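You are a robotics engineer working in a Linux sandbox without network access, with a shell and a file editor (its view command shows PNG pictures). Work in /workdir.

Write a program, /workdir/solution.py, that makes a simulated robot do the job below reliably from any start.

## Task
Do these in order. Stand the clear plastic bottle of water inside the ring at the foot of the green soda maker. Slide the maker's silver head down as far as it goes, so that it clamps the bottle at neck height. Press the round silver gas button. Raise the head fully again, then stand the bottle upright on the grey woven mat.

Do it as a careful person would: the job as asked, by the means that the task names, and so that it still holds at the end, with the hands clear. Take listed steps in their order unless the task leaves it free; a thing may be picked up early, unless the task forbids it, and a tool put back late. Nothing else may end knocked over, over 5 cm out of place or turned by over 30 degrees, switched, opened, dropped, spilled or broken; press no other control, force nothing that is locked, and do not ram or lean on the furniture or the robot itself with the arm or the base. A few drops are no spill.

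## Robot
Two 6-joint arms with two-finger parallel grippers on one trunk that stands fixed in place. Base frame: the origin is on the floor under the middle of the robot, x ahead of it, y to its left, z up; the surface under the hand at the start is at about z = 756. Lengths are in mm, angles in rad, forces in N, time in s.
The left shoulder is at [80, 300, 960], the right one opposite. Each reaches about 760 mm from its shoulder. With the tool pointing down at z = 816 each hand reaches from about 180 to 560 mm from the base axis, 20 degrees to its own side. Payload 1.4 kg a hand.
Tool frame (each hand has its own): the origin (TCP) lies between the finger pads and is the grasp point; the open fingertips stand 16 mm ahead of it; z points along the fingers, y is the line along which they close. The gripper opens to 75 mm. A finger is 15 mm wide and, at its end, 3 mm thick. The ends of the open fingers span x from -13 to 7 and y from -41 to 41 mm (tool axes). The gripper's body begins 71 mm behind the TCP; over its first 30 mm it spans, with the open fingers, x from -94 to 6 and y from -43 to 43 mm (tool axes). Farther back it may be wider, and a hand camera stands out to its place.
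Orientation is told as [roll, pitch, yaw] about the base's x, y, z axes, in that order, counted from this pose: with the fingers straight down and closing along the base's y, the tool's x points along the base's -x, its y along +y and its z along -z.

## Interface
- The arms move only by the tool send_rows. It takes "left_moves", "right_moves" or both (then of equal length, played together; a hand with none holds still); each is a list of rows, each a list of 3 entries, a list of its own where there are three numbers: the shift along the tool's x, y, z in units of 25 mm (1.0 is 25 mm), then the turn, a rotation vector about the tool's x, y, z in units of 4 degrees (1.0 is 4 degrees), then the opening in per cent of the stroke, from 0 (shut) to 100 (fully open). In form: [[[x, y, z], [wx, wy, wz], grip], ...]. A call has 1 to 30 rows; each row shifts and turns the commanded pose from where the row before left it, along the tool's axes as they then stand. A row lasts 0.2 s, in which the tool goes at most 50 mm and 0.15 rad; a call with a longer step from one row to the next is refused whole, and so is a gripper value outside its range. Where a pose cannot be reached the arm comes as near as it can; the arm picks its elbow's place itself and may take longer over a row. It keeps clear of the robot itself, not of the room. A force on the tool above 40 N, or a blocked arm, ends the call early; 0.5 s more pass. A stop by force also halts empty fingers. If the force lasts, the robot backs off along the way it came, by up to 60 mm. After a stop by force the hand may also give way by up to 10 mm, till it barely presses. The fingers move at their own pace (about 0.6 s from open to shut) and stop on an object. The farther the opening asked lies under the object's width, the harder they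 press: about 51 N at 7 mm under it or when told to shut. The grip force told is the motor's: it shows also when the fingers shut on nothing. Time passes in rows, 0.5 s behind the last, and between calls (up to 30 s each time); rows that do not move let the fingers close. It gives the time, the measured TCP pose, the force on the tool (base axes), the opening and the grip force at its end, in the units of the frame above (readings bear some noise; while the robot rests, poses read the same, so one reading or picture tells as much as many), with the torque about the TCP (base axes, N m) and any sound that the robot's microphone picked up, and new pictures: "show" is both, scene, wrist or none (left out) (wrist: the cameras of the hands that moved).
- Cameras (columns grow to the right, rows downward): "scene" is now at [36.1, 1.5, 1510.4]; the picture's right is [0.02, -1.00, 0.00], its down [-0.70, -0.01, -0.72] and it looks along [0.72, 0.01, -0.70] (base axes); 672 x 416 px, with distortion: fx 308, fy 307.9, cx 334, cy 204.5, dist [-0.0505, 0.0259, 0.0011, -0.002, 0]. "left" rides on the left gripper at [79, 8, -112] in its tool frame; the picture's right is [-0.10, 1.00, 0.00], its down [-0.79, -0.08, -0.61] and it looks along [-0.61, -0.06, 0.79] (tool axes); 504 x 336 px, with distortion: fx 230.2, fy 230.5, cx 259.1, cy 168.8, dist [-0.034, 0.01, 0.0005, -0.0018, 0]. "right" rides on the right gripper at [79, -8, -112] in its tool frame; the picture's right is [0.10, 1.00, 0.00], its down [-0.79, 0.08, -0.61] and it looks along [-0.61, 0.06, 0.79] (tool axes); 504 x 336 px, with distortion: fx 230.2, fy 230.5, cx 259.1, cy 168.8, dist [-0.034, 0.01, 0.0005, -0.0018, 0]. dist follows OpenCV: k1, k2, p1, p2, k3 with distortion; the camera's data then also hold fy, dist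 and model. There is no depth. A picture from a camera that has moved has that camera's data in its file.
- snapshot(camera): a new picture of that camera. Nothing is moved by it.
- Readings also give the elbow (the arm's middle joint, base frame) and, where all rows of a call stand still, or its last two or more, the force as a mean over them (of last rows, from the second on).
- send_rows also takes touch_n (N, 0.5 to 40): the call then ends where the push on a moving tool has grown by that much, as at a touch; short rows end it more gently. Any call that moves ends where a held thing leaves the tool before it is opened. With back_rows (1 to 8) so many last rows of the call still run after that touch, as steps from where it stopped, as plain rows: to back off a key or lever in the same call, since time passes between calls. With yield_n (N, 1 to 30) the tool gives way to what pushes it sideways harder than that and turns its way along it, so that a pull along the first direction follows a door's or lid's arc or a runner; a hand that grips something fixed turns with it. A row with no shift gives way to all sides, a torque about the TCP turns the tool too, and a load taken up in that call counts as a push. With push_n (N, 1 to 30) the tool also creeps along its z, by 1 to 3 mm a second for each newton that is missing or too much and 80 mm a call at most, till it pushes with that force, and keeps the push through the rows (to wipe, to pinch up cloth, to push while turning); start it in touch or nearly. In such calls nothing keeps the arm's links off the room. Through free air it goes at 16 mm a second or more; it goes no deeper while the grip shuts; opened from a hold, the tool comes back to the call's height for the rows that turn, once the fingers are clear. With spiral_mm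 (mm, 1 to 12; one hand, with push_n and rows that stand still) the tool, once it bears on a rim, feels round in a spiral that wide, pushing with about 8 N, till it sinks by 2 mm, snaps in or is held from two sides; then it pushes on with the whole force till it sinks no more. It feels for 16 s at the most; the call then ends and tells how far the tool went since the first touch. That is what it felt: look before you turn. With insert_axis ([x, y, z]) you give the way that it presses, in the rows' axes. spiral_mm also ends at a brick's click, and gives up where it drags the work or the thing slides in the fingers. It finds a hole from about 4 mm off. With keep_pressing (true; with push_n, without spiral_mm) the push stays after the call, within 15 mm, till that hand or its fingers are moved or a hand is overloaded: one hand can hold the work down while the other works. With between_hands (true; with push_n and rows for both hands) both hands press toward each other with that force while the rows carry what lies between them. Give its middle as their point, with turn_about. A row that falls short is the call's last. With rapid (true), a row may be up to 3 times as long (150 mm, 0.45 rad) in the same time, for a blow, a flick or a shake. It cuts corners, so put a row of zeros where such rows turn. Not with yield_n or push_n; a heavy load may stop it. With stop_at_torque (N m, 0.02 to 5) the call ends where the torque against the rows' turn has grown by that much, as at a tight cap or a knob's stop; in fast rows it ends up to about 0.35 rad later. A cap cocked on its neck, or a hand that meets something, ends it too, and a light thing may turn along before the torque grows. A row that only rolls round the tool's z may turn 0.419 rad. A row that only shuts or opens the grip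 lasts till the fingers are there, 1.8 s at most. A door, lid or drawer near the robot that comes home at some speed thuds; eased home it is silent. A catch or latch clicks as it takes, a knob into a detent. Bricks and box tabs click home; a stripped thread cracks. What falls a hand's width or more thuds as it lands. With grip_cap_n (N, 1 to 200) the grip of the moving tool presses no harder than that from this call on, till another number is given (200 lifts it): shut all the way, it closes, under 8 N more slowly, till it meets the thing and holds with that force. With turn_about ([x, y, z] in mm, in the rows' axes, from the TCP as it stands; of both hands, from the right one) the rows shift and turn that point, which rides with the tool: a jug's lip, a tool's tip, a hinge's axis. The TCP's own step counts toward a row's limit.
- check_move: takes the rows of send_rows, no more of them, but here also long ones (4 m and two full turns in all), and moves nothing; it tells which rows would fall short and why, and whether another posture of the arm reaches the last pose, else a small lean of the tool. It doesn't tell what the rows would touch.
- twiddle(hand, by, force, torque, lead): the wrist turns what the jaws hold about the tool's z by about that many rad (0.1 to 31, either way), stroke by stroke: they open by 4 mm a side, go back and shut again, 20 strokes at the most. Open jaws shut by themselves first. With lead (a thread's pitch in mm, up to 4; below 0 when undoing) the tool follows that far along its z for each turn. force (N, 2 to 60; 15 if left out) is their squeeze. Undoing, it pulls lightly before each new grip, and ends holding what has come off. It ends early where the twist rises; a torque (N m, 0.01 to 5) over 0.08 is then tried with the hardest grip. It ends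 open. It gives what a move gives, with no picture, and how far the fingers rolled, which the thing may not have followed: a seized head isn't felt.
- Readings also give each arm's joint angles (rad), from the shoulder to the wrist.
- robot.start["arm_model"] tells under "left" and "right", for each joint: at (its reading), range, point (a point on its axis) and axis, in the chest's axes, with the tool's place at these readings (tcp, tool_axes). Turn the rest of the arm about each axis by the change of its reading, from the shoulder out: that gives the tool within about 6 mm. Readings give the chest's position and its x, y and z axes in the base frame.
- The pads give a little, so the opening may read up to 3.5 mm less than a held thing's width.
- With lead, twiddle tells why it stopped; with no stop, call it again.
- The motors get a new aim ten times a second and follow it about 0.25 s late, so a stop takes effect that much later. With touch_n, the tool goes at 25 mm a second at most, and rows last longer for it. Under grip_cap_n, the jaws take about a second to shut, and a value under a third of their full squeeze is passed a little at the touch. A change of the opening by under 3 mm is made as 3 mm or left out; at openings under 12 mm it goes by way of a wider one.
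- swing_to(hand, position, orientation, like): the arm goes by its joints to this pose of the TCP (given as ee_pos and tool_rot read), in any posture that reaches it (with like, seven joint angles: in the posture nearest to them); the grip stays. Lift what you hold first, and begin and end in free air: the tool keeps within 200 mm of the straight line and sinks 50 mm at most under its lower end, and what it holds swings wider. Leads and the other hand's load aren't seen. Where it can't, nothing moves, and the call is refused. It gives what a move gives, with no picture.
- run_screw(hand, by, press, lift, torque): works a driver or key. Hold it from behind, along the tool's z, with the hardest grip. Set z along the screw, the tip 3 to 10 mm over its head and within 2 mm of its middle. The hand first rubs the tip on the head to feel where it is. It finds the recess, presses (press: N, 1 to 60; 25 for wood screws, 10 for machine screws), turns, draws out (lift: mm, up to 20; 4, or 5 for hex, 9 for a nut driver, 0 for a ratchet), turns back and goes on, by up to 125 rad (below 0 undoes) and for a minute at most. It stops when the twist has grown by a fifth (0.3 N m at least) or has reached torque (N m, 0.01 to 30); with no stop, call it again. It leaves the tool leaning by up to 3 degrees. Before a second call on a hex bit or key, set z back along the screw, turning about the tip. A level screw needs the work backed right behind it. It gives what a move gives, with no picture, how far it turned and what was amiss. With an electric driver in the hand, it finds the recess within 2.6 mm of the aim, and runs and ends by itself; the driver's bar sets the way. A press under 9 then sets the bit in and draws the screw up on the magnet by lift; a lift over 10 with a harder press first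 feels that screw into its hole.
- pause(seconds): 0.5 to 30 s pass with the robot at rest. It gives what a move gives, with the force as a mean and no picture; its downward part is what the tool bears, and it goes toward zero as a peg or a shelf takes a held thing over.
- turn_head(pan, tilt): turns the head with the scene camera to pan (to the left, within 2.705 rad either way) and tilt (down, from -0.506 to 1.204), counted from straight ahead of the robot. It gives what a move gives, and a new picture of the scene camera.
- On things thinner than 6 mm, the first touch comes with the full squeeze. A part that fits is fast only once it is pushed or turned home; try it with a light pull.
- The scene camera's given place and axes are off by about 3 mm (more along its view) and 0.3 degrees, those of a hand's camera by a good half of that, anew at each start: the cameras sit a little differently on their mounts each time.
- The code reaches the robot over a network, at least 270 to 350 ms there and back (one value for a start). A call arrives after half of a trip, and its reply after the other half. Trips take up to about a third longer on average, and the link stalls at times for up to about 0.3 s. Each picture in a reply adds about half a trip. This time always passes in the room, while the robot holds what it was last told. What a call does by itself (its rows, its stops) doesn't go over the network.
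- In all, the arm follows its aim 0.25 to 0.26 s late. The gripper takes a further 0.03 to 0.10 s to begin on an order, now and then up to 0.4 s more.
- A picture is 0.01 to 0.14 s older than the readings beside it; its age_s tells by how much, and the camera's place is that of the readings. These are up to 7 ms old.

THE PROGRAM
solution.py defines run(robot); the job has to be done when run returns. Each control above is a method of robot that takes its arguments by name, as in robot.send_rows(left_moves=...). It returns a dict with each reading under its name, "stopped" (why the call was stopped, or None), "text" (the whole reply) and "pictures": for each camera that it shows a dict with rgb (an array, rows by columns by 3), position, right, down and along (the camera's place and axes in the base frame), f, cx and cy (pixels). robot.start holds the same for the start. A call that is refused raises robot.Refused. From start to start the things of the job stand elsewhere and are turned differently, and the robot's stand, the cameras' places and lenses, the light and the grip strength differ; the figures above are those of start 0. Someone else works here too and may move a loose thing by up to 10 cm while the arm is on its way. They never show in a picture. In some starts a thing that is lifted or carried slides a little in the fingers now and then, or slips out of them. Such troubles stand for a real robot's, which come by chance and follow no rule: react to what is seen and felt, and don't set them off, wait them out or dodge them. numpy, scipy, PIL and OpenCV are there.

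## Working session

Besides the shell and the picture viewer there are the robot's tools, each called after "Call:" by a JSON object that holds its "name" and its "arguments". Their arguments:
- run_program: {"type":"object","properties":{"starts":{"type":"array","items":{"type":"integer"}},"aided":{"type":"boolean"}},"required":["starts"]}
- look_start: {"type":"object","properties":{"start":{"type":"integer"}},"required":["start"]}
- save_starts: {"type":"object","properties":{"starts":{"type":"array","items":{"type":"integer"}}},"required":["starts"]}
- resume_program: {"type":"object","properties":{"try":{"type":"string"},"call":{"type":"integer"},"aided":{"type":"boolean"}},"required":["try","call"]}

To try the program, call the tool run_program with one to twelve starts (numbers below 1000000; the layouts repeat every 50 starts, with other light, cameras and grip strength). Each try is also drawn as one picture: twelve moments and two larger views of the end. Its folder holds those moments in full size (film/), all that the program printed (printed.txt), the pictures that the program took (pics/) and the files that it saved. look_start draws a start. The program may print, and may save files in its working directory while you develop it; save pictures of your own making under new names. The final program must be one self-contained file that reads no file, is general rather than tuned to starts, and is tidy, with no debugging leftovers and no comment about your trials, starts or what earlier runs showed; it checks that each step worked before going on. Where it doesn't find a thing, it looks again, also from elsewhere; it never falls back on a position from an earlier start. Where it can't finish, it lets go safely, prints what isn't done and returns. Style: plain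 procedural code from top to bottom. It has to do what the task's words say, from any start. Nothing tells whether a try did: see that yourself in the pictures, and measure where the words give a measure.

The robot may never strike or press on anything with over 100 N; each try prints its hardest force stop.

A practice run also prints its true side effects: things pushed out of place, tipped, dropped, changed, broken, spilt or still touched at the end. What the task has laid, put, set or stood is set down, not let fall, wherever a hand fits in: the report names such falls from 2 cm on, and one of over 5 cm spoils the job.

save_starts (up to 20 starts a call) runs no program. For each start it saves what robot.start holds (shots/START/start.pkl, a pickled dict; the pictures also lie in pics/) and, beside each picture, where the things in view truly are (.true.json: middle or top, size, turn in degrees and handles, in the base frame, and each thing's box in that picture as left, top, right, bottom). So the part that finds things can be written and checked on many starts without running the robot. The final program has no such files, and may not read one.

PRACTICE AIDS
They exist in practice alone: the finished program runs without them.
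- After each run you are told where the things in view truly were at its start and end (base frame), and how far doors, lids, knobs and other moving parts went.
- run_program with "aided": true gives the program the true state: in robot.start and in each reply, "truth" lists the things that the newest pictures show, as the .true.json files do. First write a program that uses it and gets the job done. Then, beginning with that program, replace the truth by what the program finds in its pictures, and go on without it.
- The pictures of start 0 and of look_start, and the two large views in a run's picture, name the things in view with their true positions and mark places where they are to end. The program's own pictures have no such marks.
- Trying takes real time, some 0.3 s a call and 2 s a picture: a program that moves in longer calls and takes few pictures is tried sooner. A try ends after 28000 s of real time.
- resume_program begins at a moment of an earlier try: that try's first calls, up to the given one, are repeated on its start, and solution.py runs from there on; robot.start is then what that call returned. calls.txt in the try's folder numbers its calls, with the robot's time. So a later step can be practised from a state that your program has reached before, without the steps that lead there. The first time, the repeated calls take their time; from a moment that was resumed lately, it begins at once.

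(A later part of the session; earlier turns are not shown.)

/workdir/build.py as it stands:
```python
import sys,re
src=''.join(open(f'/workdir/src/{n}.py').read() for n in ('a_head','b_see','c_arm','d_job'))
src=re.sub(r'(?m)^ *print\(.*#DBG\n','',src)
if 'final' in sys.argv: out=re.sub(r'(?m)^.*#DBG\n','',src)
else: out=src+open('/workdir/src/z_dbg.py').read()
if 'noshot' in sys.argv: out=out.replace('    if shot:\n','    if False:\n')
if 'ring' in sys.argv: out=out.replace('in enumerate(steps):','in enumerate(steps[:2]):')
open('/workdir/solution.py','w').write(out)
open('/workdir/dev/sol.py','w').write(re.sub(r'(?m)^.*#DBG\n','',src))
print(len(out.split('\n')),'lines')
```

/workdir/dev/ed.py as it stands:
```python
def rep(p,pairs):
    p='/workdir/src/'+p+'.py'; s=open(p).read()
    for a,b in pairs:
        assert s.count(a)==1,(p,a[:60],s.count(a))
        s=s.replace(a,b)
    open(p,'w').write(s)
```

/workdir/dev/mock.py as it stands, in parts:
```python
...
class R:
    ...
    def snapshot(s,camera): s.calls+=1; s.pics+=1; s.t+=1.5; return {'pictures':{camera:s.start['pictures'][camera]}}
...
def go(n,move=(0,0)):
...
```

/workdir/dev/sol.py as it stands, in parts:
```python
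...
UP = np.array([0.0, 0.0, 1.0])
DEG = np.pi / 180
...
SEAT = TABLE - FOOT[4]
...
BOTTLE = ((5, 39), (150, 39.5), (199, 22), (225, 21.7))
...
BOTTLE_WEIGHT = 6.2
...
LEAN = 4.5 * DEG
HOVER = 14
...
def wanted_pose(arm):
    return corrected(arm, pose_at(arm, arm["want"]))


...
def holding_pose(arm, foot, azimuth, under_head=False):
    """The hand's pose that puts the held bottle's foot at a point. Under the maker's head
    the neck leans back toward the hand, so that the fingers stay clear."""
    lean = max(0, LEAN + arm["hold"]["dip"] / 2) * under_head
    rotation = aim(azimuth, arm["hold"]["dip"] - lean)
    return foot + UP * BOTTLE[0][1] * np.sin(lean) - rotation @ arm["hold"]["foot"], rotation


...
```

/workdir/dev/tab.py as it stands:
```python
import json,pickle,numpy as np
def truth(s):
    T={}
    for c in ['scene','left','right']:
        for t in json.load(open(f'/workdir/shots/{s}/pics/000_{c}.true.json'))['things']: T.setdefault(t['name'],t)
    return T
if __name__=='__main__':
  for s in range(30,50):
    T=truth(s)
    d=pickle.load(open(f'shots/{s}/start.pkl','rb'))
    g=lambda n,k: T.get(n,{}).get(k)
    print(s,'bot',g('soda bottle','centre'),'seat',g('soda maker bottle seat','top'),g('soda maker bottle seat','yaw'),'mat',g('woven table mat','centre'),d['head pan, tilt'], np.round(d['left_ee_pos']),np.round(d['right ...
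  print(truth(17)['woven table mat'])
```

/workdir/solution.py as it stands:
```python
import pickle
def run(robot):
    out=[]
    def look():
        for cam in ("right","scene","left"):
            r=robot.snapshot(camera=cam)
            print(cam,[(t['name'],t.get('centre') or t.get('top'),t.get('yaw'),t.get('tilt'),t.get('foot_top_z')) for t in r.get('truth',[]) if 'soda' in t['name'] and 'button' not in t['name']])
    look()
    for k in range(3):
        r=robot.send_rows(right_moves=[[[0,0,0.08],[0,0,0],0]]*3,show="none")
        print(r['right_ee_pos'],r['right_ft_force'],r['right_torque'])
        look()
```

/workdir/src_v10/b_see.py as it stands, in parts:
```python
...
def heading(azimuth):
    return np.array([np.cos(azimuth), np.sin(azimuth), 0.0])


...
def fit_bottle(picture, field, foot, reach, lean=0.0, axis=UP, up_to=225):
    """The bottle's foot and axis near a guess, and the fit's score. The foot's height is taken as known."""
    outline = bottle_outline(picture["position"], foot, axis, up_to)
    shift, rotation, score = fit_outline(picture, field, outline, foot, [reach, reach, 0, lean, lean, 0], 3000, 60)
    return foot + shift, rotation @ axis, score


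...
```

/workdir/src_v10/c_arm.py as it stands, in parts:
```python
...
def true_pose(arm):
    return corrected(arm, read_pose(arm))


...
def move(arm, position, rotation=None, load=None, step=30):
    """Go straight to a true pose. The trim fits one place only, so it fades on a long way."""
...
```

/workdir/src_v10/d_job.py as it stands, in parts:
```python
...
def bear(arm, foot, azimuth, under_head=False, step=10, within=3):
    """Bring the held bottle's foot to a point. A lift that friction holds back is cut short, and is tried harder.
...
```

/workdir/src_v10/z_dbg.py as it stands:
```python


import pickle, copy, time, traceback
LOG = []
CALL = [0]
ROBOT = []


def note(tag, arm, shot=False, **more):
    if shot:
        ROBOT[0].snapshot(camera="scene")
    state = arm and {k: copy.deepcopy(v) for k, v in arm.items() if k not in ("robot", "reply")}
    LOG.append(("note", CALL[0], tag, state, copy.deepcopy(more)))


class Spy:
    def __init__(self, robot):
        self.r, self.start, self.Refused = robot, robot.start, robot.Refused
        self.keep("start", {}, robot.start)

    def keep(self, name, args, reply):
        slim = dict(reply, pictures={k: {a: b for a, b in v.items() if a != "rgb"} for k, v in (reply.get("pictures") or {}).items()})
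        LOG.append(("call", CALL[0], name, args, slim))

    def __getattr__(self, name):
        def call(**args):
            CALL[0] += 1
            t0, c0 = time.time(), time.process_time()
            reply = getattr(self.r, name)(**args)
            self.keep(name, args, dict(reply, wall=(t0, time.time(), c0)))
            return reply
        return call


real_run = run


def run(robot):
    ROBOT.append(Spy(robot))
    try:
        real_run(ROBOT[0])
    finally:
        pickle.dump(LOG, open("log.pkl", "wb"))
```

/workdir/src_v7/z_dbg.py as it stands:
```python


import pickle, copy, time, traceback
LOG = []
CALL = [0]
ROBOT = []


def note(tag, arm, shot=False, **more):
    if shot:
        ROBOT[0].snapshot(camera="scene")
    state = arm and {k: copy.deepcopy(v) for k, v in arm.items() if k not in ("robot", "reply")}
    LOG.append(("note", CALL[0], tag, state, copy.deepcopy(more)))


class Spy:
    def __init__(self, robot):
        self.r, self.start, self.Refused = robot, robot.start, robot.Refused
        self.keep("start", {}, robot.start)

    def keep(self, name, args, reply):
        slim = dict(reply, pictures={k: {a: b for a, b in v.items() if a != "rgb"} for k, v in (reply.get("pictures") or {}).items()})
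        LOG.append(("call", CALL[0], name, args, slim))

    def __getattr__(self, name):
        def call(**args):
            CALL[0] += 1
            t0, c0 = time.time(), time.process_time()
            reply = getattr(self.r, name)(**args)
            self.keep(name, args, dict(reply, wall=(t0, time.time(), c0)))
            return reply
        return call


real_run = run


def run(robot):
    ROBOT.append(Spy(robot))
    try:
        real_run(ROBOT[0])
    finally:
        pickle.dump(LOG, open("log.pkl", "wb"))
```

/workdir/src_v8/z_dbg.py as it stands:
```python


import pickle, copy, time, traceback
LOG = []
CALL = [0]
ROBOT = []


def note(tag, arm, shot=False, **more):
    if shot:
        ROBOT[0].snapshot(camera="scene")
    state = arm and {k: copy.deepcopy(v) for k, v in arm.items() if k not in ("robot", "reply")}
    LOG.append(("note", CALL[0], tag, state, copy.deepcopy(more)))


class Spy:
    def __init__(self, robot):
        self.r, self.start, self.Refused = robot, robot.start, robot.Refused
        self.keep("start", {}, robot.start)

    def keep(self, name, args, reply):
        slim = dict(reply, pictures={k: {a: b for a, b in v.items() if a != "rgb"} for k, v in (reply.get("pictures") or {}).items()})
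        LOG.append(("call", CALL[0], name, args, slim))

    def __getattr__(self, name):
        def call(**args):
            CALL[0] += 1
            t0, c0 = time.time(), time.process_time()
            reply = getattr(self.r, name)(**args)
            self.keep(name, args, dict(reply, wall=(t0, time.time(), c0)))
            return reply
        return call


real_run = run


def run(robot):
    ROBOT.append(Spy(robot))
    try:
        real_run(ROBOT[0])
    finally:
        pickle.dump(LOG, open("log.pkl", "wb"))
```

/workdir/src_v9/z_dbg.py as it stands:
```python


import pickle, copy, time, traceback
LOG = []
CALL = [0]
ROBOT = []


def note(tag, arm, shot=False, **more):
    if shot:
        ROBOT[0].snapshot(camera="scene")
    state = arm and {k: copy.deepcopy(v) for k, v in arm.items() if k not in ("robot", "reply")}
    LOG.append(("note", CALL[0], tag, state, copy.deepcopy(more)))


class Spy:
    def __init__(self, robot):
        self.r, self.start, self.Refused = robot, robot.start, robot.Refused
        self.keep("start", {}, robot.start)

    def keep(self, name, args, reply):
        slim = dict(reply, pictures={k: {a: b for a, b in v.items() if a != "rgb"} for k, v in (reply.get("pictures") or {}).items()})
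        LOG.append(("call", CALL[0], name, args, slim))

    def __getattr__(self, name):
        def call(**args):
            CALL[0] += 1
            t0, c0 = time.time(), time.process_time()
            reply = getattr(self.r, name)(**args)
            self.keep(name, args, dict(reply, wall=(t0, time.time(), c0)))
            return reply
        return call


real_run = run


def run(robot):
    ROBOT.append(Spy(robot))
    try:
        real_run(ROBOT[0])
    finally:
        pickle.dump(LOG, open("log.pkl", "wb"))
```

```bash
cd /workdir/dev; cat > /tmp/e1.py <<'E'
from ed import rep
rep('a_head',[("LEAN = 4.5 * DEG","LEAN = 6.5 * DEG")])
rep('c_arm',[("max(0, true_trail - arm[\"tether\"]) / 2","max(0, true_trail - arm[\"tether\"])")])
rep('d_job',[
("""    lean = max(0, LEAN + arm["hold"]["dip"] / 2) * under_head
""","""    lean = arm["hold"]["lean"] * under_head
"""),
("""    arm["hold"] = dict(foot=(foot - position) @ rotation * [1, 0, 1], dip=-np.arcsin(rotation[2, 2]))
""","""    dip = -np.arcsin(rotation[2, 2])
    arm["hold"] = dict(foot=(foot - position) @ rotation * [1, 0, 1], dip=dip, lean=LEAN + dip / 2, nudges=0)
"""),
("""def ring_error(arm, world, z=None):
""","""def ring_error(arm, world, seated=False):
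"""),
("""    seen, _, bottle_score = fit_bottle(picture, field, np.r_[foot[:2], z or foot[2]], 8, 0.02, axis, 195)
""","""    z = SEAT + BOTTLE[0][1] * np.linalg.norm(axis[:2]) if seated else foot[2]
    seen, _, bottle_score = fit_bottle(picture, field, np.r_[foot[:2], z], 8, 0.02, axis, 195)
"""),
("ring_error(arm, world, SEAT)[0]","ring_error(arm, world, True)[0]"),
('''    """Bring the bottle's foot over a point near the ring's middle, by what the head camera sees."""
    under_head = np.linalg.norm(offset) < 70
    for _ in range(4):
        bear(arm, world["maker"]["seat"] + offset + UP * HOVER, azimuth, under_head, within=min(within, 3))
        error, surprise = ring_error(arm, world)
        arm["hold"]["foot"] = arm["hold"]["foot"] + surprise @ true_pose(arm)[1]
        if np.linalg.norm(error - offset) < within:
            return
''','''    """Bring the bottle's foot over a point near the ring's middle, by what the head camera sees.
    If the maker gives way, the fingers have met its head, and the neck leans farther back."""
    under_head, hold = np.linalg.norm(offset) < 70, arm["hold"]
    for _ in range(4):
        seat = world["maker"]["seat"]
        bear(arm, seat + offset + UP * HOVER, azimuth, under_head, within=min(within, 3))
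        error, surprise = ring_error(arm, world)
        hold["foot"] = hold["foot"] + surprise @ true_pose(arm)[1]
        if under_head and (world["maker"]["seat"] - seat) @ heading(azimuth) > 1.5:
            if hold["nudges"] == 2:
                raise RuntimeError("the hand keeps pushing the maker")
            hold.update(lean=hold["lean"] + 2 * DEG, nudges=hold["nudges"] + 1)
        elif np.linalg.norm(error - offset) < within:
            return
'''),
])
E
PYTHONPATH=. python /tmp/e1.py; cd ..; python build.py; cd dev;  python mock.py > /tmp/mock_new.txt 2>&1 & 
cd /workdir/dev; for sh in '30,4,-38,0,10.5,1.8' '39,3,-36,-0.5,8.6,1.7' '26,2,-43,0,9.7,2.9' '21,3,-33,0,9,2' '22,-1,-39,0,9.5,2'; do SH="dict(left=[5,8,-10,3,0,0],right=[$sh])" python mock.py 29; done; wait; diff <(cut -d' ' -f1,5- /tmp/mock_old.txt | sed 's/[0-9]*c [0-9]*p [0-9]*s//;s/[0-9]*p [0-9]*s//;s/2[0-9]*s//') <(cut -d' ' -f1,5- /tmp/mock_new.txt| sed 's/[0-9]*c [0-9]*p [0-9]*s//;s/[0-9]*p [0-9]*s//;s/2[0-9]*s//') | cut -c1-200
```

```text
1311 lines
29 [ 562. -120.] 135c 42p 282s L7.9 T-10 R0.0/60/12 R0.0/45/12 R3.3/55/1 H1/-55/35 L3.6 T-90 in160 
29 [ 562. -120.] 135c 42p 282s L7.9 T-10 R0.0/60/12 R0.0/45/12 R2.9/55/1 H1/-55/35 L3.6 T-90 in160 
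29 [ 562. -120.] 135c 42p 282s L7.9 T-10 R0.0/60/12 R0.0/45/12 R3.2/60/-1 H1/-55/35 L3.6 T-90 in160 
29 [ 562. -120.] 132c 42p 268s R5.5 T55 R0.0/60/12 R0.0/45/12 R3.6/55/1 H1/-55/35 L3.6 T-90 in160 bottl:q=-43 bottl:-dip=-5 lower:q=3 
29 [ 562. -120.] 135c 42p 282s L7.9 T-10 R0.0/60/12 R0.2/45/12 R3.5/60/-1 H1/-55/35 L3.6 T-90 in160 
1,3c1,3
< 0  R1.6 T40 R0.0/60/12 R0.0/45/12 R2.9/55/-1 H1/-55/35 L1.8 T-80 in153 
< 1  R1.0 T45 R0.0/60/12 R0.0/45/12 R2.1/55/-1 H1/-55/35 L2.8 T-90 in162 
< 2  R2.4 T45 R0.0/60/12 R0.0/45/12 R2.9/55/-1 H1/-55/35 L1.8 T-80 in153 bottl:q=0 bottl:-dip=-3 
---
> 0  R2.0 T40 R0.0/60/12 R0.0/45/12 R2.9/55/-1 H1/-55/35 L1.8 T-80 in153 bottl:q=2 
> 1  R1.4 T45 R0.0/60/12 R0.0/45/12 R2.1/55/-1 H1/-55/35 L2.8 T-90 in162 bottl:q=-3 
> 2  R2.8 T45 R0.0/60/12 R0.0/45/12 R2.9/55/-1 H1/-55/35 L1.8 T-80 in153 bottl:q=0 bottl:-dip=-3 
5,8c5,8
< 4  R1.2 T40 R0.0/60/12 R0.0/45/12 R2.1/55/-1 H1/-55/35 L2.8 T-90 in162 
< 5  R2.5 T50 R0.0/60/12 R0.0/45/12 R2.9/55/-1 H1/-55/35 L1.8 T-80 in153 bottl:q=1 
< 6  R2.1 T35 R0.0/60/12 R0.0/45/12 R2.9/55/-1 H1/-55/35 L1.8 T-80 in153 surve:bot=1 
< 7  R1.7 T35 R0.0/60/12 R0.0/45/12 R2.9/55/-1 H1/-55/35 L1.8 T-80 in153 
---
> 4  R1.6 T40 R0.0/60/12 R0.0/45/12 R2.1/55/-1 H1/-55/35 L2.8 T-90 in162 bottl:q=-3 
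> 5  R2.9 T50 R0.0/60/12 R0.0/45/12 R2.9/55/-1 H1/-55/35 L1.8 T-80 in153 bottl:q=1 
> 6  R2.5 T35 R0.0/60/12 R0.0/45/12 R2.9/55/-1 H1/-55/35 L1.8 T-80 in153 surve:bot=1 
> 7  R2.1 T35 R0.0/60/12 R0.0/45/12 R2.9/55/-1 H1/-55/35 L1.8 T-80 in153 bottl:q=2 
11,14c11,14
< 10  R1.6 T45 R0.0/60/12 R0.2/40/12 R3.7/65/-3 H1/-55/35 L1.5 T-70 in162 raise:col=17 
< 11  R1.0 T40 R0.0/60/12 R1.0/30/10 R3.6/55/-3 H1/-55/35 L2.9 T-85 in160 
< 12  R1.2 T45 R0.0/60/12 R1.6/25/8 R4.1/60/-5 H1/-55/35 L2.3 T-80 in155 press:-lag=-72 
< 13  R2.5 T40 R0.0/60/12 R0.0/45/12 R2.9/55/-1 H1/-55/35 L1.8 T-80 in153 surve:bot=0 
---
> 10  R1.6 T45 R0.0/60/12 R0.2/40/12 R3.7/65/-3 H1/-55/35 L1.5 T-70 in162 bottl:q=4 raise:col=17 
> 11  R1.0 T40 R0.0/60/12 R1.0/30/10 R3.6/55/-3 H1/-55/35 L2.9 T-85 in160 bottl:q=-4 
> 12  R1.2 T45 R0.0/60/12 R1.6/25/8 R4.1/60/-5 H1/-55/35 L2.3 T-80 in155 bottl:q=2 press:-lag=-72 
> 13  R2.9 T40 R0.0/60/12 R0.0/45/12 R2.9/55/-1 H1/-55/35 L1.8 T-80 in153 surve:bot=0 bottl:q=2 
18,29c18,29
< 17  L6.0 T0 L0.0/-15/12 L0.0/0/12 L2.0/-10/5 H1/80/35 L8.1 T-10 in113 bottl:q=0 bottl:-dip=-17 bottl:head=5 bottl:q=0 bottl:-dip=-10 
< 18  R1.5 T40 R0.0/60/12 R1.6/25/8 R4.0/60/-5 H1/-55/35 L2.3 T-80 in155 press:-lag=-72 
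< 19  R1.6 T30 R0.0/60/12 R0.0/45/12 R2.1/55/-1 H1/-55/35 L2.8 T-90 in162 
< 20  R1.5 T40 R0.0/60/12 R0.0/45/12 R2.9/55/-1 H1/-55/35 L1.8 T-80 in153 
< 21  R2.7 T35 R0.0/60/12 R0.0/45/12 R2.9/55/-1 H1/-55/35 L1.8 T-80 in153 surve:bot=0 bottl:q=3 
< 22  R1.9 T30 R0.0/60/12 R0.0/45/12 R2.9/55/-1 H1/-55/35 L1.8 T-80 in153 
< 23  R1.4 T40 R0.0/60/12 R1.6/35/6 R4.1/60/-5 H1/-55/35 L2.3 T-80 in155 
< 24  R2.3 T45 R0.0/60/12 R0.0/45/12 R2.9/55/-1 H1/-55/35 L1.8 T-80 in153 bottl:q=4 
< 25  R1.5 T40 R0.0/60/12 R0.0/45/12 R2.9/55/-1 H1/-55/35 L1.8 T-80 in153 
< 26  R2.1 T55 R0.0/60/12 R0.0/45/12 R2.9/55/-1 H1/-55/35 L1.8 T-80 in153 
< 27  R1.0 T45 R0.0/60/12 R1.6/35/6 R4.1/60/-5 H1/-55/35 L2.3 T-80 in155 
< 28  R1.8 T40 R0.0/60/12 R0.2/40/12 R3.7/65/-3 H1/-55/35 L1.6 T-70 in162 raise:col=17 
---
> 17  L6.4 T0 L0.0/-15/12 L0.0/0/12 L2.0/-10/5 H1/80/35 L8.1 T-10 in113 bottl:q=0 bottl:-dip=-19 bottl:head=5 bottl:q=0 bottl:-dip=-10 
> 18  R1.5 T40 R0.0/60/12 R1.6/25/8 R4.0/60/-5 H1/-55/35 L2.3 T-80 in155 bottl:q=2 press:-lag=-72 
> 19  R2.0 T30 R0.0/60/12 R0.0/45/12 R2.1/55/-1 H1/-55/35 L2.8 T-90 in162 bottl:q=-3 
> 20  R1.9 T40 R0.0/60/12 R0.0/45/12 R2.9/55/-1 H1/-55/35 L1.8 T-80 in153 bottl:q=2 
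> 21  R3.1 T35 R0.0/60/12 R0.0/45/12 R2.9/55/-1 H1/-55/35 L1.8 T-80 in153 surve:bot=0 bottl:q=2 
> 22  R2.3 T30 R0.0/60/12 R0.0/45/12 R2.9/55/-1 H1/-55/35 L1.8 T-80 in153 bottl:q=2 
> 23  R1.4 T40 R0.0/60/12 R1.6/35/6 R4.1/60/-5 H1/-55/35 L2.3 T-80 in155 bottl:q=2 
> 24  R2.7 T45 R0.0/60/12 R0.0/45/12 R2.9/55/-1 H1/-55/35 L1.8 T-80 in153 bottl:q=2 
> 25  R1.9 T40 R0.0/60/12 R0.0/45/12 R2.9/55/-1 H1/-55/35 L1.8 T-80 in153 bottl:q=2 
> 26  R2.5 T55 R0.0/60/12 R0.0/45/12 R2.9/55/-1 H1/-55/35 L1.8 T-80 in153 
> 27  R1.0 T45 R0.0/60/12 R1.6/35/6 R4.1/60/-5 H1/-55/35 L2.3 T-80 in155 bottl:q=2 
> 28  R1.8 T40 R0.0/60/12 R0.2/40/12 R3.7/65/-3 H1/-55/35 L1.6 T-70 in162 bottl:q=4 raise:col=17 
31,33c31,33
< 30  R1.0 T45 R0.0/60/12 R1.6/35/6 R4.0/60/-5 H1/-55/35 L2.3 T-80 in155 
< 31  R1.2 T40 R0.0/60/12 R0.0/45/12 R2.1/55/-1 H1/-55/35 L2.8 T-90 in162 surve:bot=8 
< 32  R3.1 T55 R0.0/60/12 R0.0/45/12 R2.9/55/-1 H1/-55/35 L1.8 T-80 in153 bottl:q=2 
---
> 30  R1.0 T45 R0.0/60/12 R1.6/35/6 R4.0/60/-5 H1/-55/35 L2.3 T-80 in155 bottl:q=2 
> 31  R1.6 T40 R0.0/60/12 R0.0/45/12 R2.1/55/-1 H1/-55/35 L2.8 T-90 in162 surve:bot=8 bottl:q=-3 
> 32  R3.5 T55 R0.0/60/12 R0.0/45/12 R2.9/55/-1 H1/-55/35 L1.8 T-80 in153 bottl:q=2 
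36,38c36,38
< 35  R2.5 T35 R0.0/60/12 R0.0/45/12 R2.9/55/-1 H1/-55/35 L1.8 T-80 in153 surve:bot=0 
< 36  R2.0 T20 R0.0/60/12 R0.0/45/12 R2.1/55/-1 H1/-55/35 L2.8 T-90 in162 
< 37  R1.2 T45 R0.0/60/12 R0.2/40/12 R3.7/65/-3 H1/-55/35 L1.6 T-70 in162 raise:col=17 
---
> 35  R2.9 T35 R0.0/60/12 R0.0/45/12 R2.9/55/-1 H1/-55/35 L1.8 T-80 in153 surve:bot=0 
> 36  R2.4 T20 R0.0/60/12 R0.0/45/12 R2.1/55/-1 H1/-55/35 L2.8 T-90 in162 bottl:q=-3 
> 37  R1.2 T45 R0.0/60/12 R0.2/40/12 R3.7/65/-3 H1/-55/35 L1.6 T-70 in162 bottl:q=-2 raise:col=17 
40c40
< 39  R1.2 T45 R0.0/60/12 R1.0/30/10 R3.6/55/-3 H1/-55/35 L2.9 T-85 in160 
---
> 39  R1.3 T45 R0.0/60/12 R1.0/30/10 R3.6/55/-3 H1/-55/35 L2.9 T-85 in160 
42,47c42,47
< 41  R1.4 T35 R0.0/60/12 R0.0/45/12 R2.1/55/-1 H1/-55/35 L2.8 T-90 in162 
< 42  R3.6 T40 R0.0/60/12 R0.2/40/12 R3.7/65/-3 H1/-55/35 L1.6 T-70 in162 bottl:q=-1 bottl:-dip=-2 raise:col=17 
< 43  R2.9 T30 R0.0/60/12 R0.0/45/12 R2.9/55/-1 H1/-55/35 L1.8 T-80 in153 surve:bot=0 
< 44  R1.7 T35 R0.0/60/12 R0.0/45/12 R2.9/55/-1 H1/-55/35 L1.8 T-80 in153 
< 45  R4.2 T35 R0.0/60/12 R0.0/45/12 R2.1/55/-1 H1/-55/35 L2.8 T-90 in162 surve:bot=2 bottl:q=-3 bottl:-dip=-3 
< 46  R1.5 T40 R0.0/60/12 R0.0/45/12 R2.9/55/-1 H1/-55/35 L1.8 T-80 in153 
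---
> 41  R1.8 T35 R0.0/60/12 R0.0/45/12 R2.1/55/-1 H1/-55/35 L2.8 T-90 in162 bottl:q=-3 
> 42  R3.7 T40 R0.0/60/12 R0.2/40/12 R3.7/65/-3 H1/-55/35 L1.6 T-70 in162 bottl:q=-1 bottl:-dip=-2 raise:col=17 
> 43  R3.3 T30 R0.0/60/12 R0.0/45/12 R2.9/55/-1 H1/-55/35 L1.8 T-80 in153 surve:bot=0 bottl:q=2 
> 44  R2.1 T35 R0.0/60/12 R0.0/45/12 R2.9/55/-1 H1/-55/35 L1.8 T-80 in153 bottl:q=2 
> 45  R4.6 T35 R0.0/60/12 R0.0/45/12 R2.1/55/-1 H1/-55/35 L2.8 T-90 in162 surve:bot=2 bottl:q=-3 bottl:-dip=-3 
> 46  R1.9 T40 R0.0/60/12 R0.0/45/12 R2.9/55/-1 H1/-55/35 L1.8 T-80 in153 bottl:q=2 
49,50c49,50
< 48  R2.5 T25 R0.0/60/12 R0.0/45/12 R2.9/55/-1 H1/-55/35 L1.8 T-80 in153 surve:bot=0 
< 49  R1.2 T40 R0.0/60/12 R0.0/45/12 R2.1/55/-1 H1/-55/35 L2.8 T-90 in162 
---
> 48  R2.9 T25 R0.0/60/12 R0.0/45/12 R2.9/55/-1 H1/-55/35 L1.8 T-80 in153 surve:bot=0 
> 49  R1.6 T40 R0.0/60/12 R0.0/45/12 R2.1/55/-1 H1/-55/35 L2.8 T-90 in162 bottl:q=-3 
```

```bash
cd /workdir/dev; cat > /tmp/t1.py <<'E'
import mock,sol,sys,numpy as np
from sol import *
np.set_printoptions(precision=2,suppress=True,linewidth=220)
real=sol.bear
def bear(arm,foot,azimuth,under_head=False,*a,**k):
    real(arm,foot,azimuth,under_head,*a,**k)
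    p,R=wanted_pose(arm); w=holding_pose(arm,foot,azimuth,under_head)[1]
    print('  ',arm['hand'][0],foot.round(),'az%.0f'%(azimuth/DEG),under_head,'hd%.1f dip %.1f asked %.1f'%(arm['hold']['dip']/DEG,-np.arcsin(R[2,2])/DEG,-np.arcsin(w[2,2])/DEG),arm['want'],arm['sent'],file=sys.stderr)
sol.bear=bear
for n in sys.argv[1:]: mock.go(int(n))
E
PYTHONPATH=. python /tmp/t1.py 1 0 11 12 37 17 2>&1 | cut -c1-220
```

```text
Traceback (most recent call last):
  File "/tmp/t1.py", line 1, in <module>
    import mock,sol,sys,numpy as np
  File "/workdir/dev/mock.py", line 1, in <module>
    import sol,pickle,sys,io,contextlib,numpy as np,cv2
  File "/workdir/dev/sol.py", line 12, in <module>
    import cv2
ModuleNotFoundError: No module named 'cv2'
```

```bash
cd /workdir/dev; echo $PYTHONPATH; cp /tmp/t1.py z62.py; python z62.py 1 0 11 12 37 17 2>&1 | cut -c1-220
```

```text
   r [ 464. -247.  770.] az45 False hd0.0 dip -0.0 asked 0.0 [-0.23  0.14  2.55 -1.12  1.02 -0.  ] [-0.23  0.11  2.52 -1.2   1.01  0.  ]
   r [ 422. -227.  790.] az50 False hd0.0 dip 0.0 asked 0.0 [-0.22 -0.06  2.64 -1.01  1.09 -0.  ] [-0.22 -0.08  2.62 -1.09  1.1   0.  ]
   r [ 422. -227.  790.] az50 False hd0.0 dip 0.0 asked 0.0 [-0.22 -0.06  2.64 -1.01  1.09 -0.  ] [-0.22 -0.08  2.62 -1.09  1.1   0.  ]
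   r [ 512. -120.  790.] az50 True hd0.0 dip -6.5 asked -6.5 [ 0.09  0.28  2.41 -1.28  0.78  0.11] [ 0.09  0.25  2.38 -1.39  0.77  0.11]
   l [ 512. -120.  790.] az-90 True hd-4.0 dip -8.5 asked -8.5 [-0.47  0.86  1.49 -1.1  -1.08 -0.28] [-0.47  0.82  1.47 -1.19 -1.06 -0.29]
   l [496. -76. 790.] az-90 True hd-4.0 dip -8.5 asked -8.5 [-0.4   0.77  1.69 -1.25 -1.14 -0.33] [-0.4   0.73  1.67 -1.33 -1.12 -0.34]
   l [464.  12. 790.] az-90 False hd-4.0 dip -4.0 asked -4.0 [-0.28  0.56  1.98 -1.21 -1.28 -0.24] [-0.28  0.52  1.96 -1.27 -1.26 -0.24]
   l [464.  12. 770.] az-90 False hd-4.0 dip -4.0 asked -4.0 [-0.28  0.61  1.99 -1.28 -1.28 -0.24] [-0.28  0.58  1.98 -1.34 -1.26 -0.24]
   l [512. 208. 770.] az-41 False hd-4.0 dip -4.0 asked -4.0 [ 0.07  0.31  2.44 -1.27 -0.79 -0.07] [ 0.07  0.28  2.41 -1.38 -0.78 -0.07]
   r [ 468. -289.  770.] az40 False hd0.0 dip 0.0 asked 0.0 [-0.34  0.15  2.54 -1.11  1.04 -0.  ] [-0.34  0.12  2.51 -1.2   1.03  0.  ]
   r [ 432. -185.  790.] az55 False hd0.0 dip 0.0 asked 0.0 [-0.09  0.    2.58 -1.01  1.05 -0.  ] [-0.08 -0.02  2.56 -1.1   1.04  0.  ]
   r [ 432. -185.  790.] az55 False hd0.0 dip 0.0 asked 0.0 [-0.09  0.    2.58 -1.01  1.05 -0.  ] [-0.08 -0.02  2.56 -1.1   1.04  0.  ]
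   r [512. -70. 790.] az55 True hd0.0 dip -6.5 asked -6.5 [ 0.2   0.33  2.33 -1.25  0.75  0.11] [ 0.2   0.31  2.3  -1.36  0.74  0.11]
   l [512. -70. 790.] az-80 True hd-4.0 dip -8.5 asked -8.5 [-0.41  0.69  1.79 -1.18 -0.97 -0.22] [-0.41  0.65  1.78 -1.27 -0.95 -0.22]
   l [504. -24. 790.] az-80 True hd-4.0 dip -8.5 asked -8.5 [-0.32  0.63  1.92 -1.29 -1.06 -0.27] [-0.32  0.59  1.9  -1.37 -1.03 -0.27]
   l [488.  68. 790.] az-80 False hd-4.0 dip -4.0 asked -4.0 [-0.16  0.5   2.06 -1.2  -1.23 -0.2 ] [-0.15  0.46  2.05 -1.27 -1.22 -0.2 ]
   l [488.  68. 770.] az-80 False hd-4.0 dip -4.0 asked -4.0 [-0.16  0.55  2.08 -1.27 -1.23 -0.2 ] [-0.15  0.53  2.07 -1.34 -1.22 -0.2 ]
   l [520. 276. 770.] az-33 False hd-4.0 dip -4.0 asked -4.0 [ 0.22  0.31  2.44 -1.28 -0.79 -0.07] [ 0.22  0.27  2.41 -1.38 -0.78 -0.07]
   r [ 528. -300.  770.] az40 False hd-2.0 dip -2.0 asked -2.0 [-0.31  0.37  2.3  -1.16  1.01  0.06] [-0.31  0.33  2.27 -1.24  1.01  0.05]
   r [ 482. -235.  790.] az55 False hd-2.0 dip -2.0 asked -2.0 [-0.23  0.24  2.37 -1.14  1.18  0.09] [-0.22  0.21  2.35 -1.21  1.18  0.09]
   r [ 482. -235.  790.] az55 False hd-2.0 dip -2.0 asked -2.0 [-0.23  0.24  2.37 -1.14  1.18  0.09] [-0.22  0.21  2.35 -1.21  1.18  0.09]
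   r [ 562. -120.  790.] az55 True hd-2.0 dip -7.5 asked -7.5 [ 0.05  0.49  2.13 -1.25  0.89  0.16] [ 0.06  0.46  2.1  -1.35  0.88  0.16]
   l [ 562. -120.  790.] az-85 True hd-4.0 dip -8.5 asked -8.5 [-0.44  0.97  1.28 -0.96 -1.02 -0.25] [-0.44  0.92  1.26 -1.05 -1.   -0.25]
   l [558. -74. 790.] az-85 True hd-4.0 dip -8.5 asked -8.5 [-0.36  0.89  1.43 -1.09 -1.1  -0.3 ] [-0.36  0.85  1.41 -1.17 -1.07 -0.3 ]
   l [550.  19. 790.] az-85 False hd-4.0 dip -4.0 asked -4.0 [-0.23  0.75  1.61 -1.02 -1.25 -0.21] [-0.22  0.71  1.6  -1.08 -1.23 -0.21]
   l [550.  19. 770.] az-85 False hd-4.0 dip -4.0 asked -4.0 [-0.23  0.8   1.63 -1.08 -1.25 -0.21] [-0.22  0.77  1.61 -1.15 -1.23 -0.21]
   l [552. 216. 770.] az-40 False hd-4.0 dip -4.0 asked -4.0 [ 0.07  0.41  2.28 -1.21 -0.76 -0.07] [ 0.08  0.37  2.26 -1.32 -0.76 -0.07]
   r [ 488. -217.  770.] az45 False hd-2.0 dip -2.0 asked -2.0 [-0.12  0.23  2.49 -1.21  0.91  0.04] [-0.12  0.2   2.46 -1.3   0.9   0.04]
   r [ 492. -191.  790.] az60 False hd-2.0 dip -2.0 asked -2.0 [-0.11  0.29  2.3  -1.11  1.16  0.08] [-0.11  0.26  2.27 -1.18  1.16  0.08]
   r [ 492. -191.  790.] az60 False hd-2.0 dip -2.0 asked -2.0 [-0.11  0.29  2.3  -1.11  1.16  0.08] [-0.11  0.26  2.27 -1.18  1.16  0.08]
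   r [562. -70. 790.] az60 True hd-2.0 dip -7.5 asked -7.5 [ 0.15  0.54  2.04 -1.21  0.89  0.16] [ 0.15  0.51  2.01 -1.31  0.87  0.16]
   l [562. -70. 790.] az-80 True hd-4.0 dip -8.5 asked -8.5 [-0.37  0.84  1.52 -1.07 -1.01 -0.24] [-0.37  0.8   1.5  -1.16 -0.99 -0.24]
   l [554. -24. 790.] az-80 True hd-4.0 dip -8.5 asked -8.5 [-0.29  0.78  1.65 -1.18 -1.09 -0.29] [-0.28  0.74  1.64 -1.27 -1.06 -0.29]
   l [538.  68. 790.] az-80 False hd-4.0 dip -4.0 asked -4.0 [-0.14  0.64  1.81 -1.11 -1.25 -0.21] [-0.14  0.61  1.8  -1.17 -1.23 -0.21]
   l [538.  68. 770.] az-80 False hd-4.0 dip -4.0 asked -4.0 [-0.14  0.69  1.83 -1.17 -1.25 -0.21] [-0.14  0.66  1.81 -1.24 -1.23 -0.21]
   l [548. 256. 770.] az-35 False hd-4.0 dip -4.0 asked -4.0 [ 0.16  0.39  2.32 -1.23 -0.77 -0.07] [ 0.16  0.35  2.3  -1.34 -0.76 -0.07]
   r [ 498. -225.  770.] az45 False hd-2.0 dip -2.0 asked -2.0 [-0.14  0.27  2.44 -1.2   0.93  0.05] [-0.14  0.24  2.42 -1.29  0.92  0.04]
   r [ 453. -147.  790.] az65 False hd-2.0 dip -2.0 asked -2.0 [-0.01  0.2   2.42 -1.14  1.14  0.08] [-0.    0.17  2.39 -1.21  1.14  0.08]
   r [ 453. -147.  790.] az65 False hd-2.0 dip -2.0 asked -2.0 [-0.01  0.2   2.42 -1.14  1.14  0.08] [-0.    0.17  2.39 -1.21  1.14  0.08]
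   r [512. -20. 790.] az65 True hd-2.0 dip -7.5 asked -7.5 [ 0.27  0.46  2.16 -1.25  0.85  0.15] [ 0.28  0.44  2.13 -1.35  0.84  0.15]
   l [512. -20. 790.] az-70 True hd-4.0 dip -8.5 asked -8.5 [-0.35  0.56  2.03 -1.24 -0.86 -0.17] [-0.35  0.52  2.01 -1.35 -0.85 -0.18]
   l [496.  24. 790.] az-70 True hd-4.0 dip -8.5 asked -8.5 [-0.26  0.49  2.16 -1.34 -0.95 -0.21] [-0.25  0.45  2.15 -1.43 -0.93 -0.21]
   l [464. 112. 790.] az-70 False hd-4.0 dip -4.0 asked -4.0 [-0.08  0.32  2.32 -1.24 -1.14 -0.15] [-0.07  0.29  2.31 -1.32 -1.13 -0.15]
   l [464. 112. 770.] az-70 False hd-4.0 dip -4.0 asked -4.0 [-0.08  0.39  2.34 -1.33 -1.14 -0.15] [-0.07  0.37  2.33 -1.41 -1.13 -0.15]
   l [512. 308. 770.] az-29 False hd-4.0 dip -4.0 asked -4.0 [ 0.29  0.29  2.47 -1.29 -0.8  -0.07] [ 0.3   0.26  2.45 -1.39 -0.79 -0.07]
   l [448.  69. 770.] az0 False hd-2.0 dip -2.0 asked -2.0 [-0.82  0.25  2.46 -1.19  0.82  0.04] [-0.81  0.22  2.43 -1.29  0.81  0.04]
   l [353. 186. 790.] az-15 False hd-2.0 dip -2.0 asked -2.0 [-0.5  -0.69  3.02 -0.79  0.24  0.01] [-0.5  -0.71  2.98 -0.92  0.24  0.01]
   l [353. 186. 790.] az-15 False hd-2.0 dip -2.0 asked -2.0 [-0.5  -0.69  3.02 -0.79  0.24  0.01] [-0.5  -0.71  2.98 -0.92  0.24  0.01]
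   l [412. 313. 790.] az-15 True hd-2.0 dip -7.5 asked -7.5 [ 0.37 -0.28  2.99 -1.3  -0.62 -0.09] [ 0.37 -0.3   2.96 -1.42 -0.62 -0.1 ]
   l [412. 313. 790.] az-10 True hd2.0 dip -5.5 asked -5.5 [ 0.3  -0.47  3.01 -1.08 -0.47 -0.05] [ 0.3  -0.49  2.99 -1.21 -0.47 -0.05]
   l [396. 357. 790.] az-10 True hd2.0 dip -5.5 asked -5.5 [ 0.58 -0.42  3.   -1.15 -0.75 -0.09] [ 0.59 -0.43  2.98 -1.26 -0.75 -0.09]
   l [364. 445. 790.] az-10 False hd2.0 dip 2.0 asked 2.0 [ 0.9  -0.27  2.74 -0.83 -1.07  0.06] [ 0.9  -0.28  2.72 -0.91 -1.08  0.06]
   l [364. 445. 770.] az-10 False hd2.0 dip 2.0 asked 2.0 [ 0.9  -0.18  2.79 -0.97 -1.07  0.06] [ 0.9  -0.19  2.77 -1.05 -1.08  0.06]
   l [260. 536. 770.] az20 False hd2.0 dip 2.0 asked 2.0 [ 1.34 -0.38  2.92 -0.9  -1.    0.05] [ 1.34 -0.4   2.9  -0.98 -1.    0.05]
1 [ 512. -120.] 130c 41p 264s R1.4 T45 R0.0/60/12 R0.0/45/12 R2.1/55/-1 H1/-55/35 L2.8 T-90 in162 bottl:q=-3 
0 [512. -70.] 130c 41p 265s R2.0 T40 R0.0/60/12 R0.0/45/12 R2.9/55/-1 H1/-55/35 L1.8 T-80 in153 bottl:q=2 
11 [ 562. -120.] 130c 41p 265s R1.0 T40 R0.0/60/12 R1.0/30/10 R3.6/55/-3 H1/-55/35 L2.9 T-85 in160 bottl:q=-4 
12 [562. -70.] 130c 41p 263s R1.2 T45 R0.0/60/12 R1.6/25/8 R4.1/60/-5 H1/-55/35 L2.3 T-80 in155 bottl:q=2 press:-lag=-72 
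37 [512. -20.] 130c 41p 264s R1.2 T45 R0.0/60/12 R0.2/40/12 R3.7/65/-3 H1/-55/35 L1.6 T-70 in162 bottl:q=-2 raise:col=17 
17 [412. 313.] 129c 41p 264s L6.4 T0 L0.0/-15/12 L0.0/0/12 L2.0/-10/5 H1/80/35 L8.1 T-10 in113 bottl:q=0 bottl:-dip=-19 bottl:head=5 bottl:q=0 bottl:-dip=-10 
```

```bash
cd /workdir; cat > src/z_probe.py <<'E'


real_hover = hover_over


class Enough(Exception):
    pass


def hover_over(arm, world, offset, azimuth, within):
    real_hover(arm, world, offset, azimuth, within)
    if within > 2:
        return
    def truth():
        T = {t["name"]: t for t in ROBOT[0].snapshot(camera="scene")["truth"]}
        return np.array(T["soda bottle"]["centre"]), np.array(T["soda maker head"]["centre"]), T["soda bottle"]
    b0, h0, t = truth()
    print("hover", arm["hand"], "az %.0f hd %.1f lean %.1f nudges %d" % (azimuth / DEG, arm["hold"]["dip"] / DEG, arm["hold"]["lean"] / DEG, arm["hold"]["nudges"]), t["tilt"], t["foot_top_z"], h0)
    for k in range(1, 8):
        move(arm, *holding_pose(arm, world["maker"]["seat"] + 4 * k * heading(azimuth) + UP * HOVER, azimuth, True), BOTTLE_WEIGHT, 10)
        b, h, t = truth()
        gone, moved = (b - b0) @ heading(azimuth), (h - h0) @ heading(azimuth)
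        if moved > 1.5:
            break
    print("margin %.0f (gone %.0f, moved %.0f, z %.0f)" % (gone - moved, gone, moved, t["foot_top_z"][0]))
    raise Enough


plain_run = run


def run(robot):
    with contextlib.suppress(Enough):
        plain_run(robot)
E
python - <<'E'
s=open('build.py').read()
if 'probe' not in s:
    s=s.replace("open('/workdir/solution.py'","if 'probe' in sys.argv: out+=open('/workdir/src/z_probe.py').read()\nopen('/workdir/solution.py'")
    open('build.py','w').write(s)
E
python build.py ring noshot probe; python -c "import ast;ast.parse(open('solution.py').read())"
```

```text
1345 lines
```

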